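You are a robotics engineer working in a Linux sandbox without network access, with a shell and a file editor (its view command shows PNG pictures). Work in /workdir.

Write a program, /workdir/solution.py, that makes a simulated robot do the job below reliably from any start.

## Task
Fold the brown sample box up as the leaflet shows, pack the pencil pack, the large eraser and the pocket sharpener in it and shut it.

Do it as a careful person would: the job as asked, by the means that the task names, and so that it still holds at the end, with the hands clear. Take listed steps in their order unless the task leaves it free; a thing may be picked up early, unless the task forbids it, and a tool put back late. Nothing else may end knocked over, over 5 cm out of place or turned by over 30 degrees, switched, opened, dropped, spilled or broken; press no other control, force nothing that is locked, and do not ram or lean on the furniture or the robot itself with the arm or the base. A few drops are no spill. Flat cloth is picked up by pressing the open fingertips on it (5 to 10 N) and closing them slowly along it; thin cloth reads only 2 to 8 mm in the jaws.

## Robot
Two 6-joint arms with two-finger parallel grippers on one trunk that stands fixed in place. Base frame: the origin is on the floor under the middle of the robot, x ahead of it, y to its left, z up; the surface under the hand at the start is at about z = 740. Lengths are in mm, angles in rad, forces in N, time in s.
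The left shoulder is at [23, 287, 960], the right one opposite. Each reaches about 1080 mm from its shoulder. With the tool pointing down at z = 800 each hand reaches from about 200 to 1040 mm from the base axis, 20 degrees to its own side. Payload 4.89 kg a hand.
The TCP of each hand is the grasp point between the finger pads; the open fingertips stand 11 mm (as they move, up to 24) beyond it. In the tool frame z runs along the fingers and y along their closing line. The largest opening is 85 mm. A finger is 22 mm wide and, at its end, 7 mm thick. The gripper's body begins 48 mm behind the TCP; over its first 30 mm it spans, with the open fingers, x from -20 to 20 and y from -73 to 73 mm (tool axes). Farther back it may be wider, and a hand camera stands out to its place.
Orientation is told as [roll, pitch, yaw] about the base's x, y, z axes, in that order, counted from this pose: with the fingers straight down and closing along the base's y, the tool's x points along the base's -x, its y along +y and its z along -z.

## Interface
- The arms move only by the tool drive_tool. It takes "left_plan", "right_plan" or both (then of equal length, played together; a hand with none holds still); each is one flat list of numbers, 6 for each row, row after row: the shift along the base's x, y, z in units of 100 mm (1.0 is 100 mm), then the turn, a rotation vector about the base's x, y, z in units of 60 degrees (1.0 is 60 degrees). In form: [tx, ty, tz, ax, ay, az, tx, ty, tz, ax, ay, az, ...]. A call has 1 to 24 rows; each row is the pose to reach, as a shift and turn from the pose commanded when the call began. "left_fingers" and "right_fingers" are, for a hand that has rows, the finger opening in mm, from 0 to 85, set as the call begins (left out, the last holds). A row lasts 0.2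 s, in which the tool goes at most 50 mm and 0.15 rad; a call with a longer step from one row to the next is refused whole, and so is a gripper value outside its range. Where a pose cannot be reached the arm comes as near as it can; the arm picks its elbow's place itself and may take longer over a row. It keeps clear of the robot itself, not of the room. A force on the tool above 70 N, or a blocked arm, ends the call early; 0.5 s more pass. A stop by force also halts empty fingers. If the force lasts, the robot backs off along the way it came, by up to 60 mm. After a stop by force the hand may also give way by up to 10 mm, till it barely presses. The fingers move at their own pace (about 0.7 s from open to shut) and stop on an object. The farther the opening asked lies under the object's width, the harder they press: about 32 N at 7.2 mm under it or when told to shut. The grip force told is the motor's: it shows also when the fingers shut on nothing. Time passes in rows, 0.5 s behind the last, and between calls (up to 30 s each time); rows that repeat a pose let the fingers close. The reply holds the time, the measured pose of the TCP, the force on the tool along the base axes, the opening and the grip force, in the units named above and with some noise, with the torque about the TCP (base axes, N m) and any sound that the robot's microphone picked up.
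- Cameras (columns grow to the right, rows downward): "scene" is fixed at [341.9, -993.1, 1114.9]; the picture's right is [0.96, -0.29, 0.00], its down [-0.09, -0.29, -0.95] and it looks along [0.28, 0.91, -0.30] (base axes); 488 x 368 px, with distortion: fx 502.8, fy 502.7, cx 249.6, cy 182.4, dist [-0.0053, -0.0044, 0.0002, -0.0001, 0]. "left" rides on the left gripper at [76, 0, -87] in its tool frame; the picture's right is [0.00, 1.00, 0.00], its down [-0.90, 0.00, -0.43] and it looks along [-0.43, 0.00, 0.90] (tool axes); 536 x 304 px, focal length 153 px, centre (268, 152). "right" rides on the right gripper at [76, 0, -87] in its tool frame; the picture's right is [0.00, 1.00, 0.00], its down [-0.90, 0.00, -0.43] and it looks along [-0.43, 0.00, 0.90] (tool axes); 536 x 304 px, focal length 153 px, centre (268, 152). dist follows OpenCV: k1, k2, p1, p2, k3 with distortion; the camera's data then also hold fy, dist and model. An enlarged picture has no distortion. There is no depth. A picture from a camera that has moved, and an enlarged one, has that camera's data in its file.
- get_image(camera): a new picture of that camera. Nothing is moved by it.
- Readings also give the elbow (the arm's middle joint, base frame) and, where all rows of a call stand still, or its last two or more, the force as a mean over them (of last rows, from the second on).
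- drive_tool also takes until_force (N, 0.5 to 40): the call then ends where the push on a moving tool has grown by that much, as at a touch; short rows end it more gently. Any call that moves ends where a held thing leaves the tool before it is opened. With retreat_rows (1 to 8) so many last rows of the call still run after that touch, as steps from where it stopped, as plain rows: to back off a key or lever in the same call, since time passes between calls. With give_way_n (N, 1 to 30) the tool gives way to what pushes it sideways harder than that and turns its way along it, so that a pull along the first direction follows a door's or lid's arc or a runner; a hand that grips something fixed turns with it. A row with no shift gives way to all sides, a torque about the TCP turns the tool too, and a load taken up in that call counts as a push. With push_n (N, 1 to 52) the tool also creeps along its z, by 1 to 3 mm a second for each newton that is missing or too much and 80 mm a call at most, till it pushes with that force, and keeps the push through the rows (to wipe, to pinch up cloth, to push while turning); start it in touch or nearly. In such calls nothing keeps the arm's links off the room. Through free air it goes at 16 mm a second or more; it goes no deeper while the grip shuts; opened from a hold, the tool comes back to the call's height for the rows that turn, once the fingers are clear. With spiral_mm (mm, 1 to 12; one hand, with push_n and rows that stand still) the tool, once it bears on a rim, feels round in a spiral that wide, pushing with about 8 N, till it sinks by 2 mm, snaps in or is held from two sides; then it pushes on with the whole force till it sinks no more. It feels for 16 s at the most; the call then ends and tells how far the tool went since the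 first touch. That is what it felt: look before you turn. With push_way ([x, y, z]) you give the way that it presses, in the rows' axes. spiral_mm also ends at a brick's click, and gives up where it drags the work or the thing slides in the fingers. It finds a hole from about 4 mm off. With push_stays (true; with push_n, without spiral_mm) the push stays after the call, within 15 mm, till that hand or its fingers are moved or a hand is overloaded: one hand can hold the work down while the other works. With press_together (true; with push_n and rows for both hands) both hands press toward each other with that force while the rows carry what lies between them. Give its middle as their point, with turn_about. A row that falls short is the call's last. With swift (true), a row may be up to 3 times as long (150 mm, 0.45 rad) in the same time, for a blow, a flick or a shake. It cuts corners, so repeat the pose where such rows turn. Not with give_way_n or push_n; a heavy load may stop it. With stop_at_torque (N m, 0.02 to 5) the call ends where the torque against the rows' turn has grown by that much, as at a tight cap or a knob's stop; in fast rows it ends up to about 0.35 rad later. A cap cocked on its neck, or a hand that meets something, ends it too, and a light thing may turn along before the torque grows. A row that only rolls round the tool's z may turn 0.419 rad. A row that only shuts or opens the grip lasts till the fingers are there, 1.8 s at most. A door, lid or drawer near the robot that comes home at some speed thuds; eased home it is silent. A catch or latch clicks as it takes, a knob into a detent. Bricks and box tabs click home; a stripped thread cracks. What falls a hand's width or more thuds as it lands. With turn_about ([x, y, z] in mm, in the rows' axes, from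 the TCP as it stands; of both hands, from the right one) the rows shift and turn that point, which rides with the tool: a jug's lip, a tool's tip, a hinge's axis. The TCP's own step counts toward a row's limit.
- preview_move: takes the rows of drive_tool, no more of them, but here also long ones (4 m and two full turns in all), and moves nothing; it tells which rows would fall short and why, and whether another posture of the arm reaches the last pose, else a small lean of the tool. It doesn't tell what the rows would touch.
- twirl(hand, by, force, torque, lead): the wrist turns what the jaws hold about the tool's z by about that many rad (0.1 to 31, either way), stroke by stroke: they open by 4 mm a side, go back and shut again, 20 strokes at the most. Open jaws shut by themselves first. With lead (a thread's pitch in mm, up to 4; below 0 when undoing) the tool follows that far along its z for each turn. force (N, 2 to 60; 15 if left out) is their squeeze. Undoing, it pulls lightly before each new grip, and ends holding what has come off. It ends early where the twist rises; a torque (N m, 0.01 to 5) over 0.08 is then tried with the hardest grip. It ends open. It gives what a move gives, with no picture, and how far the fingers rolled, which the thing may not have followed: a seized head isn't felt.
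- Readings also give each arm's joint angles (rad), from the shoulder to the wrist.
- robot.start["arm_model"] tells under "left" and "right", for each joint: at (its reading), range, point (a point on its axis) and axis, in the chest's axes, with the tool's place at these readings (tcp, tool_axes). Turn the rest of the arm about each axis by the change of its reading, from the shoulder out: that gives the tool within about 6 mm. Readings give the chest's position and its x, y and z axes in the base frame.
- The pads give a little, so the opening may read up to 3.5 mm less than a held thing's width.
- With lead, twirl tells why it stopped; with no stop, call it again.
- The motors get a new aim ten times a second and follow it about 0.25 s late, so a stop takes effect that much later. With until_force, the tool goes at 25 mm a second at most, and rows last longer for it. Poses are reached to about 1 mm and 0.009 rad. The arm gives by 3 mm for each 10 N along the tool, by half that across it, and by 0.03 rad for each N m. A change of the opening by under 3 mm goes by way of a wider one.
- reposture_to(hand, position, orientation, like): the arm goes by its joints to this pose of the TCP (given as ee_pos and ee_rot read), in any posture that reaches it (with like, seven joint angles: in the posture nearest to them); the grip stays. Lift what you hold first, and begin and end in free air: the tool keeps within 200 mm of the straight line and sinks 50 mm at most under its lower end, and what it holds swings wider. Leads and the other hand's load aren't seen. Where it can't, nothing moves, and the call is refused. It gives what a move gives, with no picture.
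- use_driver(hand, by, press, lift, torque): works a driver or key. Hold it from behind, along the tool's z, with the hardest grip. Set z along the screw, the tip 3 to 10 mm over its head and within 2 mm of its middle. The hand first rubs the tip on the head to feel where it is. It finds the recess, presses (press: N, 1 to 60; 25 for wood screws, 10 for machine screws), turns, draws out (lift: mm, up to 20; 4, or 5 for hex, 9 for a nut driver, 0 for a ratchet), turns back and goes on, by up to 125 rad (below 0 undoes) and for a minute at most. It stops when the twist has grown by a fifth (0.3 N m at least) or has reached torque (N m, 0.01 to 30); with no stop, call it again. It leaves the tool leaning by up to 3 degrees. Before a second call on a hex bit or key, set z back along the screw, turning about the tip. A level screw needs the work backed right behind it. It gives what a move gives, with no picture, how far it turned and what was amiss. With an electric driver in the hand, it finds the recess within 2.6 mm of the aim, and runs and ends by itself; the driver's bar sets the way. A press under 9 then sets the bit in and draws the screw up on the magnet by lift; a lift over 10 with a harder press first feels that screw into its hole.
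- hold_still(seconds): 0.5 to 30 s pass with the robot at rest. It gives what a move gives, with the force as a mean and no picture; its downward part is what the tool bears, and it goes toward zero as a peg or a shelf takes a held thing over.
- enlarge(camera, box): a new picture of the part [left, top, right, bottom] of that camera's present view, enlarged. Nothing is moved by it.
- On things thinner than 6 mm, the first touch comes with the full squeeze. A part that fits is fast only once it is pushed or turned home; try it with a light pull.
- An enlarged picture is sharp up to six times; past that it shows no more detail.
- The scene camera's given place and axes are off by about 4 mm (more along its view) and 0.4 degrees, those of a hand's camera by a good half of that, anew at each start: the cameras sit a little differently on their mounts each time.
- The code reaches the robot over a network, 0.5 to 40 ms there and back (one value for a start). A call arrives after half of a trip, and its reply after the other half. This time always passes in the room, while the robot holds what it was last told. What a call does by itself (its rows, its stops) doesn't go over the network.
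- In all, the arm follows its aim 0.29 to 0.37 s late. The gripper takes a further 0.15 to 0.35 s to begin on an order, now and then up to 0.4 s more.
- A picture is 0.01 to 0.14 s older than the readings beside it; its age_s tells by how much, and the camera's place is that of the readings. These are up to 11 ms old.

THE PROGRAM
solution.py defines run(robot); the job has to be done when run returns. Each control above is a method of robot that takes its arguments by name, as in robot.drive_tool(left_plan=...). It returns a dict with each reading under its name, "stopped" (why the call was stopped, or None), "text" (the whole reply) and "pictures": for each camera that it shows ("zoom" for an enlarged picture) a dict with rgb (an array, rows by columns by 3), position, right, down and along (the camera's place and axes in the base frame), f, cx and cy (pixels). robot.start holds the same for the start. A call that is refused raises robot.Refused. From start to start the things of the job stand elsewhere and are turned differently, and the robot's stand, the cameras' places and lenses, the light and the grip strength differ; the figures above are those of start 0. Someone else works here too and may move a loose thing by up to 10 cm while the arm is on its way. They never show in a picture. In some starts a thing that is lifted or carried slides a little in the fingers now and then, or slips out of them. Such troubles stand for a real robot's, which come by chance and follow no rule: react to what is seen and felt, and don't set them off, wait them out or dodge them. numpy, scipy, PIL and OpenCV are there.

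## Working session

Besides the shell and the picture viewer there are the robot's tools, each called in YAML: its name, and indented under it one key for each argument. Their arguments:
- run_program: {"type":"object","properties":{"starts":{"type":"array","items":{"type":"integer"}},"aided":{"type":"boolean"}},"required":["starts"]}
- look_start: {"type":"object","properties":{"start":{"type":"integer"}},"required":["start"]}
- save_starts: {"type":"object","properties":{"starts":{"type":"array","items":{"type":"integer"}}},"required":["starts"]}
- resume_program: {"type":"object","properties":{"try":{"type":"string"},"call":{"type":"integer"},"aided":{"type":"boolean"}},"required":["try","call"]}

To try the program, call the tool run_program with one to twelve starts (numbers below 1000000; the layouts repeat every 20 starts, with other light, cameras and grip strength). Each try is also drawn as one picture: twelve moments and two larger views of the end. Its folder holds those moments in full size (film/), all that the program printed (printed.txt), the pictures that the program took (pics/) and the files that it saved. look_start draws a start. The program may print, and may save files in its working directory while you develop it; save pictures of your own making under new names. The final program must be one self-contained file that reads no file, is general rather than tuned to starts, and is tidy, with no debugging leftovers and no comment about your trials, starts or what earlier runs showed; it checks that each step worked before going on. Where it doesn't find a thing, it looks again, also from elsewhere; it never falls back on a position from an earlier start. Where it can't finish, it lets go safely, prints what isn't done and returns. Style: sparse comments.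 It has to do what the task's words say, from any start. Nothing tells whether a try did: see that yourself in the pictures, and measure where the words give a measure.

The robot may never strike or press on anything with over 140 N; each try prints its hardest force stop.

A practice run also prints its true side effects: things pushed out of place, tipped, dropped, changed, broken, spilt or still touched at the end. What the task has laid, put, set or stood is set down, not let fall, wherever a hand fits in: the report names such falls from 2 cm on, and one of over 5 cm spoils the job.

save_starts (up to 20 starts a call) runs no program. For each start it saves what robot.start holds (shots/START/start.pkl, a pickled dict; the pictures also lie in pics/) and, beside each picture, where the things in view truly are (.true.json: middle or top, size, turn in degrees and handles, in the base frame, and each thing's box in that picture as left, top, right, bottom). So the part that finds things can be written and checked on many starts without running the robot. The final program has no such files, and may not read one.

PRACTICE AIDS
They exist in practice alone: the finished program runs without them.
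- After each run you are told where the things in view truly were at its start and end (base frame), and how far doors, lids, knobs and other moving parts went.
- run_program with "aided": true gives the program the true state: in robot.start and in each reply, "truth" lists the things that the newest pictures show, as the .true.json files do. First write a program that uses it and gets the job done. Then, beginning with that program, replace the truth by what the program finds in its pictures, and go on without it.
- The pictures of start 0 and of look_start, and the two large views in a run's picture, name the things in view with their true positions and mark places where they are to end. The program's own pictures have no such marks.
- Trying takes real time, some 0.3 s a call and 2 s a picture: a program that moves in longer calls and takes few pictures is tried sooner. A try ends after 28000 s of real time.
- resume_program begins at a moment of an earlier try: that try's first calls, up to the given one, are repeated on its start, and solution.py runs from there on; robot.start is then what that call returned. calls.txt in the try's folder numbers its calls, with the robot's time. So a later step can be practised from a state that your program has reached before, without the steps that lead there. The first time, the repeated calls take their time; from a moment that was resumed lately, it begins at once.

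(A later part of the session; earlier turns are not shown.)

```bash
cd /workdir; for f in e16 e17 e18 e21 e22 e25 e26 e27; do echo "=== $f"; cat dev/$f.py; done; cat dev/vw.py; cat dev/L
```

```text
=== e16
def refr(B):
    r=B.r.enlarge(camera='scene',box=[160,130,340,265]); B.n+=1; T=truth(r)
    p=T['lid']['pivot'] if 'lid' in T else None
    return Frame(*boxframe(T))
def run(robot):
    B=Bot(robot); T=truth(robot.start); c,yaw=boxframe(T); F=Frame(c,yaw)
    O=['fw','wt','iw']
    hold(B,F,'right',(0,-15),Rx(35),35); snap(B)
    side(B,F,'left',1,15)
    B.go(left=[F.tip((140,150,90)),F.tip((-177,150,90))])
    side(B,F,'left',-1,15); F=refr(B)
    ear(B,F,'left',-1,1)
    ear(B,F,'left',1,1)
    B.go(left=F.tip((0,200,120)))
    unhold(B,F,'right'); B.go(right=F.tip((0,-200,120))); F=refr(B)
    hold(B,F,'left',(0,35),Rx(-35),25)
    for sx in (-1,1):
        ear(B,F,'right',sx,-1)
        B.go(right=[F.tip((160*sx,-100,75)),F.tip((150*sx,-40,70)),F.tip((150*sx,-40,25)),F.tip((125*sx,-40,25))],wait=5); tell(B,F,'side',['right'],O)
        B.go(right=[F.tip((150*sx,-40,25)),F.tip((150*sx,-40,70)),F.tip((150*sx,-150,80))]); tell(B,F,'side',['right'],O)
    h='right'
    B.go(right=F.tip((0,-230,90),Rz(90)))
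    unhold(B,F,'left'); F=refr(B)
    R=Rx(-48); at=lambda z: F.tip((0,-133,z),R,(0,6.3,24))
    B.go(left=[at(90),at(8)]); press(B,'left',-UP,35,k=3.3,most=5,level=True); tell(B,F,'hold',['left'],O)
    R=Rz(90)
    at=raise_edge(B,F,h,(0,-136.5),A(0,-1,0),44.5,R,11,to=55,N=15,name='iw',dwell=10)
    B.go(right=[at(52,37),at(52,3)],step=20); tell(B,F,'rel',[h],O)
    unhold(B,F,'left',90); F=refr(B); hold(B,F,'left',(0,55),Rx(-40),25)
    fin=lambda y,z: F.tip((0,y-11,z),R)
    for a,b,c in ((0,3,25),(0,8,36),(10,11,42),(24,12,44),(34,12,44)):
        y,z=chain(a,b,c,44.5); B.go(right=fin(y+1,max(3,z-14)),step=8); tell(B,F,f'{a},{b},{c}',[h],O)
    def fin(y,z,lean,corner): return F.tip((0,y,z),Rx(-lean)@Rz(90),(-11*corner,0,24))
    for a,b,c,d,lean,corner,dz in ((50,12,42,36,0,1,0),(68,12,42,40,0,1,0),(84,11,42,42,0,1,0),(86,11,60,39,10,1,1),(84,11,80,36,22,1,1.5),(83,12,98,36,32,1,2),(85,22,105,36,38,1,2),
                                (87,38,102,24,35,-1,3),(88,50,102,32,28,-1,2),(89,58,103,40,20,-1,1)):
        y,z=chain(a,b,c,d); B.go(right=fin(y,z-dz,lean,corner),step=8); tell(B,F,f'{a},{b},{c}',[h],O)
        if np.linalg.norm(B.force(h))>35: return
    snap(B)
    for k in range(8):
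        y-=3; B.go(right=fin(y,z-dz+0.2*k,lean,corner),wait=2); tell(B,F,f'{y:.0f}',[h],O)
        if np.linalg.norm(B.force(h))>30: break
    robot.get_image(camera='left')
=== e17
def run(robot):
    B=Bot(robot); T=truth(robot.start); c,yaw=boxframe(T); F=Frame(c,yaw); h='right'
    O=['fw','wt','iw']
    def fin(y,z,lean,corner): return F.tip((0,y,z),Rx(-lean)@Rz(90),(-11*corner,0,24))
    B.go(right=[fin(-74,14,12,-1),fin(-76,9,6,-1)],step=3,wait=1); tell(B,F,'in',HANDS,O)
    press(B,h,F.R@A(0,-1,0),10,k=3); tell(B,F,'in',HANDS,O)
    p,Q=B.cmd[h]; B.go(right=(p-UP*5,Q),step=2,wait=1); tell(B,F,'down',HANDS,O)
    press(B,h,-UP,22,k=3.3,most=4); tell(B,F,'floor',HANDS,O)
    unhold(B,F,'left'); tell(B,F,'free',HANDS,O)
    R=Ry(-12)@Rx(-25)
    at=lambda z: F.tip((-85,-76,z),R)
    B.go(left=[F.tip((-85,0,90),R),at(75),at(60)]); tell(B,F,'above',HANDS,O)
    for z in range(56,38,-2):
        B.go(left=at(z),wait=1); tell(B,F,f'z{z}',HANDS,O)
        if B.force('left')[2]>40: break
    B.go(left=[at(75),F.tip((-40,40,90),Rx(-30))]); tell(B,F,'up',HANDS,O)
    p,Q=B.cmd[h]; B.go(right=[(p+UP*8+F.R@A(0,4,0),Q),(p+UP*80+F.R@A(0,10,0),Q),F.tip((0,-200,120))],step=15); tell(B,F,'free',HANDS,O)
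    robot.get_image(camera='left'); snap(B)
=== e18
def run(robot):
    B=Bot(robot); T=truth(robot.start); c,yaw=boxframe(T); F=Frame(c,yaw); h='right'
    O=['fw','wt','iw']
    R=Ry(-12)@Rx(-25)
    at=lambda z: F.tip((-85,-76,z),R)
    for h in HANDS:
        p,Q=B.cmd[h]; B.cmd[h]=(p-UP*B.force(h)[2]*(0.4 if h=='left' else 0.3),Q)
    for k in range(8):
        p,Q=B.cmd['left']; B.go(left=(p-2*UP,Q),wait=1); tell(B,F,f'z{k}',HANDS,O)
        if B.force('left')[2]>48: break
    p,Q=B.cmd['left']; B.go(left=(p+40*UP,Q)); tell(B,F,'up',HANDS,O)
    p,Q=B.cmd['left']; B.go(left=(p+F.R@A(-40,60,30),Q)); tell(B,F,'up',HANDS,O)
    h='right'
    p,Q=B.cmd[h]; B.go(right=[(p+UP*8+F.R@A(0,4,0),Q),(p+UP*80+F.R@A(0,10,0),Q),F.tip((0,-200,120))],step=15); tell(B,F,'free',HANDS,O)
    robot.get_image(camera='left'); snap(B)
=== e21
def refr(B):
    r=B.r.enlarge(camera='scene',box=[110,90,340,300]); B.n+=1; T=truth(r)
    return Frame(*boxframe(T))
def run(robot):
    B=Bot(robot); F=refr(B); O=['bw','lid']
    B.go(left=[F.tip((-127,100,150),Rx(-10)),F.tip((0,130,100),Rx(-45))],right=F.tip((0,-130,90),Rz(90)))
    R=Rx(-45); at=lambda z: F.tip((0,118,z),R,(0,6.3,24))
    B.go(left=[at(70),at(8)]); press(B,'left',-UP,30,k=3.3,most=6,level=True); tell(B,F,'hold',['left'],O)
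    h='right'; R=Rz(90); r=164.6
    at=lambda x,z: F.tip(A(0,81.6-x-11,z),R)
    B.go(right=[at(r+6,70),at(r+6,4)]); 
    p,Q=B.cmd[h]; u=F.R@A(0,1,0); B.go(right=(p+u*6,Q),step=2,wait=1); press(B,h,u,8,k=4.5); tell(B,F,'edge',[h],O)
    ts=[0,4,10,18,28,38]
    for a,b in zip(ts,ts[1:]):
        p,Q=B.cmd[h]; c,s=cs((a+b)/2)
        B.go(right=(p+F.R@A(0,-r*(cs(b)[0]-cs(a)[0]),r*(cs(b)[1]-cs(a)[1])),Q),step=5,push_n=8,push_way=list(F.R@A(0,c,-s))); tell(B,F,f'a{b}',[h],O)
    for t,d in ((38,2),(38,18),(50,18),(60,18),(70,18),(80,18),(86,18),(89,18)):
        B.go(right=at(r*cs(t)[0]+1.4,r*cs(t)[1]-d),step=15); tell(B,F,f'up{t}',[h],O)
    B.last=robot.hold_still(seconds=6); B.n+=1; tell(B,F,'held',[h],O); refr(B)
    B.go(right=[at(r*cs(t)[0]+1.4,r*cs(t)[1]-18) for t in (80,70,60,50,40,30,20)]+[at(r+10,50)],step=20); tell(B,F,'back',[h],O)
    B.go(right=F.tip((0,-180,170))); refr(B)
    R=Rx(-45); s=36.4
    at=lambda t,d=0: F.tip((0,81.6+s*cs(t)[0]-(2.8+d)*cs(t)[1],s*cs(t)[1]+(2.8+d)*cs(t)[0]),R,(0,6.3,24))
    for t in (0,10,20):
        B.go(left=at(t),step=4); tell(B,F,f'rock{t}',['left'],O)
    refr(B)
=== e22
def refr(B):
    r=B.r.enlarge(camera='scene',box=[110,90,340,300]); B.n+=1; T=truth(r)
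    c,yaw=boxframe(T); t=np.arcsin(np.clip((T['brown sample box']['centre'][2]-741.4)/81.6,0,1))
    return Frame(c-Rz(yaw)@A(0,81.6*(1-np.cos(t)),0),yaw)
def run(robot):
    B=Bot(robot); F=refr(B); O=['bw','lid']
    B.go(left=[F.tip((0,110,60),Rx(-40)),F.tip((0,130,170),Rx(-20)),F.tip((100,380,170))])
    F=refr(B)
    R=Rx(38); s=115
    at=lambda t,d=0: F.tip((0,81.6+s*cs(t)[0]-(2.8+d)*cs(t)[1],s*cs(t)[1]+(2.8+d)*cs(t)[0]),R,(0,6.3,24))
    B.go(right=[F.tip((0,50,150),R),at(35)]); B.go(right=[at(t) for t in (25,15,3)],step=10)
    press(B,'right',-UP,35,k=3.3,most=6,level=True); F=refr(B); tell(B,F,'hold',['right'],O)
    h='left'
    for sx in (1,-1):
        name='rlw' if sx>0 else 'llw'
        B.go(left=F.tip((165*sx,380,90)))
        at_=raise_edge(B,F,h,(109.5*sx,228),A(sx,0,0),39.2,np.eye(3),11,name=name)
        overfold(B,F,h,at_,39.2,158,28,6,name)
        B.go(left=F.tip((165*sx,380,90))); F=refr(B)
    at_=raise_edge(B,F,h,(0,282.6),A(0,1,0),39.1,Rz(-90),11,name='lf',N=18)
    overfold(B,F,h,at_,39.1,176,26,6,'lf')
    B.go(left=F.tip((0,380,90),Rz(-90))); F=refr(B)
    B.go(right=[at(t) for t in (3,15,25,35)],step=10); B.go(right=F.tip((0,50,150),R)); F=refr(B); tell(B,F,'end')
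=== e25
def refr(B):
    r=B.r.enlarge(camera='scene',box=[110,90,340,300]); B.n+=1; T=truth(r)
    c,yaw=boxframe(T); t=np.arcsin(np.clip((T['brown sample box']['centre'][2]-741.4)/81.6,0,1))
    return Frame(c-Rz(yaw)@A(0,81.6*(1-np.cos(t)),0),yaw)
def lid(b,l,s,gap=1.4):
    p=A(81.6,1.4)+48*A(*cs(b))+s*A(*cs(b+l)); return p+gap*A(cs(b+l)[1],-cs(b+l)[0])
def run(robot):
    B=Bot(robot); F=refr(B); O=['bw','lid']; h='left'
    p,Q=B.cmd['right']; B.cmd['right']=(p-UP*9,Q)
    at_=raise_edge(B,F,h,(0,282.6),A(0,1,0),39.1,Rz(-90),11,name='lf',N=18)
    overfold(B,F,h,at_,39.1,106,28,3,'lf')
    B.go(left=F.tip((0,380,90),Rz(-90))); F=refr(B)
    R=Rx(38); s=115
    at=lambda t,d=0: F.tip((0,81.6+s*cs(t)[0]-(2.8+d)*cs(t)[1],s*cs(t)[1]+(2.8+d)*cs(t)[0]),R,(0,6.3,24))
    B.go(right=[at(t) for t in (3,15,25,35)],step=10); B.go(right=F.tip((0,50,150),R)); F=refr(B); tell(B,F,'end')
    R=Rx(40); at=lambda z: F.tip((0,-79,z),R,(0,-6.3,24))
    B.go(right=[at(120),at(58)]); press(B,'right',-UP,15,k=3.3,most=4,level=True); tell(B,F,'hold',['right'],O)
    def fin(y,z,lean): return F.tip((0,y,z),Rx(-lean)@Rz(-90),(-11,0,24))
    B.go(left=[fin(330,90,20),fin(300,35,20)])
    way=[]
    for b in (18,30,45,60,70):
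        y,z=lid(b,0,154.4); way.append(fin(y-18*cs(20)[1],z-18*cs(20)[0],20))
    B.go(left=way,step=15); tell(B,F,f'b{b}',[h],O)
    for b,l,s,lean in ((80,0,120,20),(88,2,100,20),(89,10,70,20),(89,20,50,20),(89,30,35,15),(89,42,32,10)):
        B.go(left=fin(*lid(b,l,s),lean),step=8); tell(B,F,f'l{l}',[h],O)
    p,Q=B.cmd['right']; R=Rx(8)@Rz(90)
    rf=lambda y,z: F.tip((0,y,z),R,(-11,0,24))
    B.go(right=[(p+UP*8,Q),F.tip((0,-130,70),Rx(40)),rf(-125,65),rf(-110,56.5)]); tell(B,F,'Roff',HANDS,O); refr(B)
    for l in (50,58,64,69):
        B.go(left=fin(*lid(89,l,32,0.4),0),step=4); tell(B,F,f'l{l}',[h],O)
    for y in (-90,-80,-74,-70):
        B.go(right=rf(y,56.5),step=5); tell(B,F,f'y{y}',HANDS,O)
    refr(B)
    for l,g in ((72,0),(75,-1),(78,-2),(80,-3)):
        B.go(left=fin(*lid(89,l,32,g),0),step=4); tell(B,F,f'l{l}',HANDS,O)
    refr(B)
=== e26
def refr(B):
    r=B.r.enlarge(camera='scene',box=[110,90,340,300]); B.n+=1; T=truth(r)
    c,yaw=boxframe(T); t=np.arcsin(np.clip((T['brown sample box']['centre'][2]-741.4)/81.6,0,1))
    return Frame(c-Rz(yaw)@A(0,81.6*(1-np.cos(t)),0),yaw)
def lid(b,l,s,gap=1.4):
    p=A(81.6,1.4)+48*A(*cs(b))+s*A(*cs(b+l)); return p+gap*A(cs(b+l)[1],-cs(b+l)[0])
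def run(robot):
    B=Bot(robot); F=refr(B); O=['bw','lid']; h='left'
    R=Rx(60); at=lambda z: F.tip((0,-77.5,z),R,(0,-6.3,24))
    B.go(right=[at(120),at(58)]); press(B,'right',-UP,18,k=3.3,most=4,level=True); tell(B,F,'hold',['right'],O)
    def fin(y,z,lean): return F.tip((0,y,z),Rx(-lean)@Rz(-90),(-11,0,24))
    B.go(left=[fin(330,90,20),fin(300,35,20)])
    way=[]
    for b in (18,30,45,60,70):
        y,z=lid(b,0,154.4); way.append(fin(y-18*cs(20)[1],z-18*cs(20)[0],20))
    B.go(left=way,step=15); tell(B,F,f'b{b}',[h],O)
    for b,l,s,lean in ((80,0,120,20),(88,2,100,20),(90,10,90,20),(90,20,80,20),(90,32,70,15),(90,45,60,10),(90,55,50,5),(90,65,42,0)):
        B.go(left=fin(*lid(b,l,s),lean),step=8); tell(B,F,f'l{l}',HANDS,O)
    p,Q=B.cmd['right']; R=Rz(90)
    rf=lambda y,z: F.tip((0,y,z),R,(-11,0,24))
    B.go(right=[(p+UP*8,Q),F.tip((0,-125,65),Rx(60)),rf(-125,80),rf(-102,82)]); tell(B,F,'Roff',HANDS,O); refr(B)
    for y,z in ((-92,72),(-85,65),(-77,60),(-70,56.5)):
        B.go(right=rf(y,z),step=5); tell(B,F,f'y{y}',HANDS,O)
    refr(B)
    for l,g in ((69,0),(73,-1),(76,-2),(79,-2)):
        B.go(left=fin(*lid(90,l,42,g),0),step=4); tell(B,F,f'l{l}',HANDS,O)
    refr(B)
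    B.go(right=[rf(-80,58),rf(-120,70)],step=5); tell(B,F,'Raway',HANDS,O)
    for l,g in ((83,-2),(87,-2),(90,-2),(90,-5)):
        B.go(left=fin(*lid(90,l,42,g),0),step=4); tell(B,F,f'l{l}',[h],O)
    B.go(left=fin(*lid(90,90,42,20),0),step=4); tell(B,F,'rel',[h],O)
    B.go(left=fin(200,150,0)); refr(B); B.last=robot.hold_still(seconds=10); tell(B,F,'end',[h],O)
=== e27
def run(robot):
    B=Bot(robot); T=truth(robot.start); F=Frame(*boxframe(T)); out=[]
    def pics(tag,box=(0,0,536,304)):
        for h in HANDS:
            r=robot.enlarge(camera=h,box=list(box)); p=dict(r['pictures']['zoom']); out.append((tag,h,p,r['truth']))
    B.go(left=F.tip((0,240,270)),right=F.tip((0,-130,270)),lf=85,rf=85,wait=1); pics('a')
    B.go(left=F.tip((0,190,270),Rz(-90)),right=F.tip((0,-70,270),Rz(90)),wait=1); pics('b')
    W=Frame((0,0,740),0)
    for n in ('large eraser','pocket sharpener'):
        B.go(left=W.tip((*T[n]['centre'][:2],120),Rz(-20)),right=W.tip((*T['pencil pack']['centre'][:2],150),Rz(20 if n[0]=='l' else 60)),wait=1)
        pics(n,(118,20,418,200))
    pickle.dump((out,robot.start['truth']),open('looks.pkl','wb'))
import json, glob, numpy as np, cv2, sys, os
from PIL import Image
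def load(f):
    d=json.load(open(f[:-4]+'.json')); d={k:(np.array(v) if isinstance(v,list) else v) for k,v in d.items()}
    d['rgb']=np.array(Image.open(f).convert('RGB')); return d
def proj(c,P):
    d=P-c['position']; z=d@c['along']; x=d@c['right']/z; y=d@c['down']/z
    if 'dist' in c:
        k1,k2,p1,p2,k3=c['dist']; r=x*x+y*y; g=1+k1*r+k2*r*r+k3*r**3
        x,y=x*g+2*p1*x*y+p2*(r+2*x*x), y*g+p1*(r+2*y*y)+2*p2*x*y
    return np.stack([c['cx']+c['f']*x, c['cy']+c.get('fy',c['f'])*y],-1), z
def sheet(files,out,cols=3,scale=1.0,gamma=0.75,label=True):
    ims=[]
    for f in files:
        a=np.array(Image.open(f).convert('RGB')); a=(255*(a/255.)**gamma).astype(np.uint8)
        if scale!=1: a=cv2.resize(a,None,fx=scale,fy=scale,interpolation=cv2.INTER_AREA if scale<1 else cv2.INTER_CUBIC)
        if label: cv2.putText(a,os.path.basename(f)[:-4],(3,14),cv2.FONT_HERSHEY_SIMPLEX,0.45,(255,255,0),1)
        ims.append(a)
    w=max(a.shape[1] for a in ims); h=max(a.shape[0] for a in ims)
    W=np.zeros((h*((len(ims)+cols-1)//cols),w*min(cols,len(ims)),3),np.uint8)
    for j,a in enumerate(ims): W[(j//cols)*h:(j//cols)*h+a.shape[0],(j%cols)*w:(j%cols)*w+a.shape[1]]=a
    Image.fromarray(W).save(out)
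if __name__=='__main__':
    run=sorted(glob.glob('/workdir/runs/*'))[-1] if sys.argv[1]=='last' else glob.glob(f'/workdir/runs/{sys.argv[1]}*')[0]
    pat=sys.argv[2]; cols=int(sys.argv[3]); sc=float(sys.argv[4])
    fs=sorted(sum([glob.glob(f'{run}/{p}.png') for p in pat.split(',')],[]))
    if len(sys.argv)>5: fs=eval('fs['+sys.argv[5]+']')
    print(run,len(fs)); sheet(fs,'/workdir/view/v.png',cols,sc)
#!/bin/bash
W=${1:-200}; d=$(ls -d /workdir/runs/* | tail -1); f=$(find $d -name log.txt); cat $f | sed "s| stops so.*||" | cut -c1-${1:-200}
```

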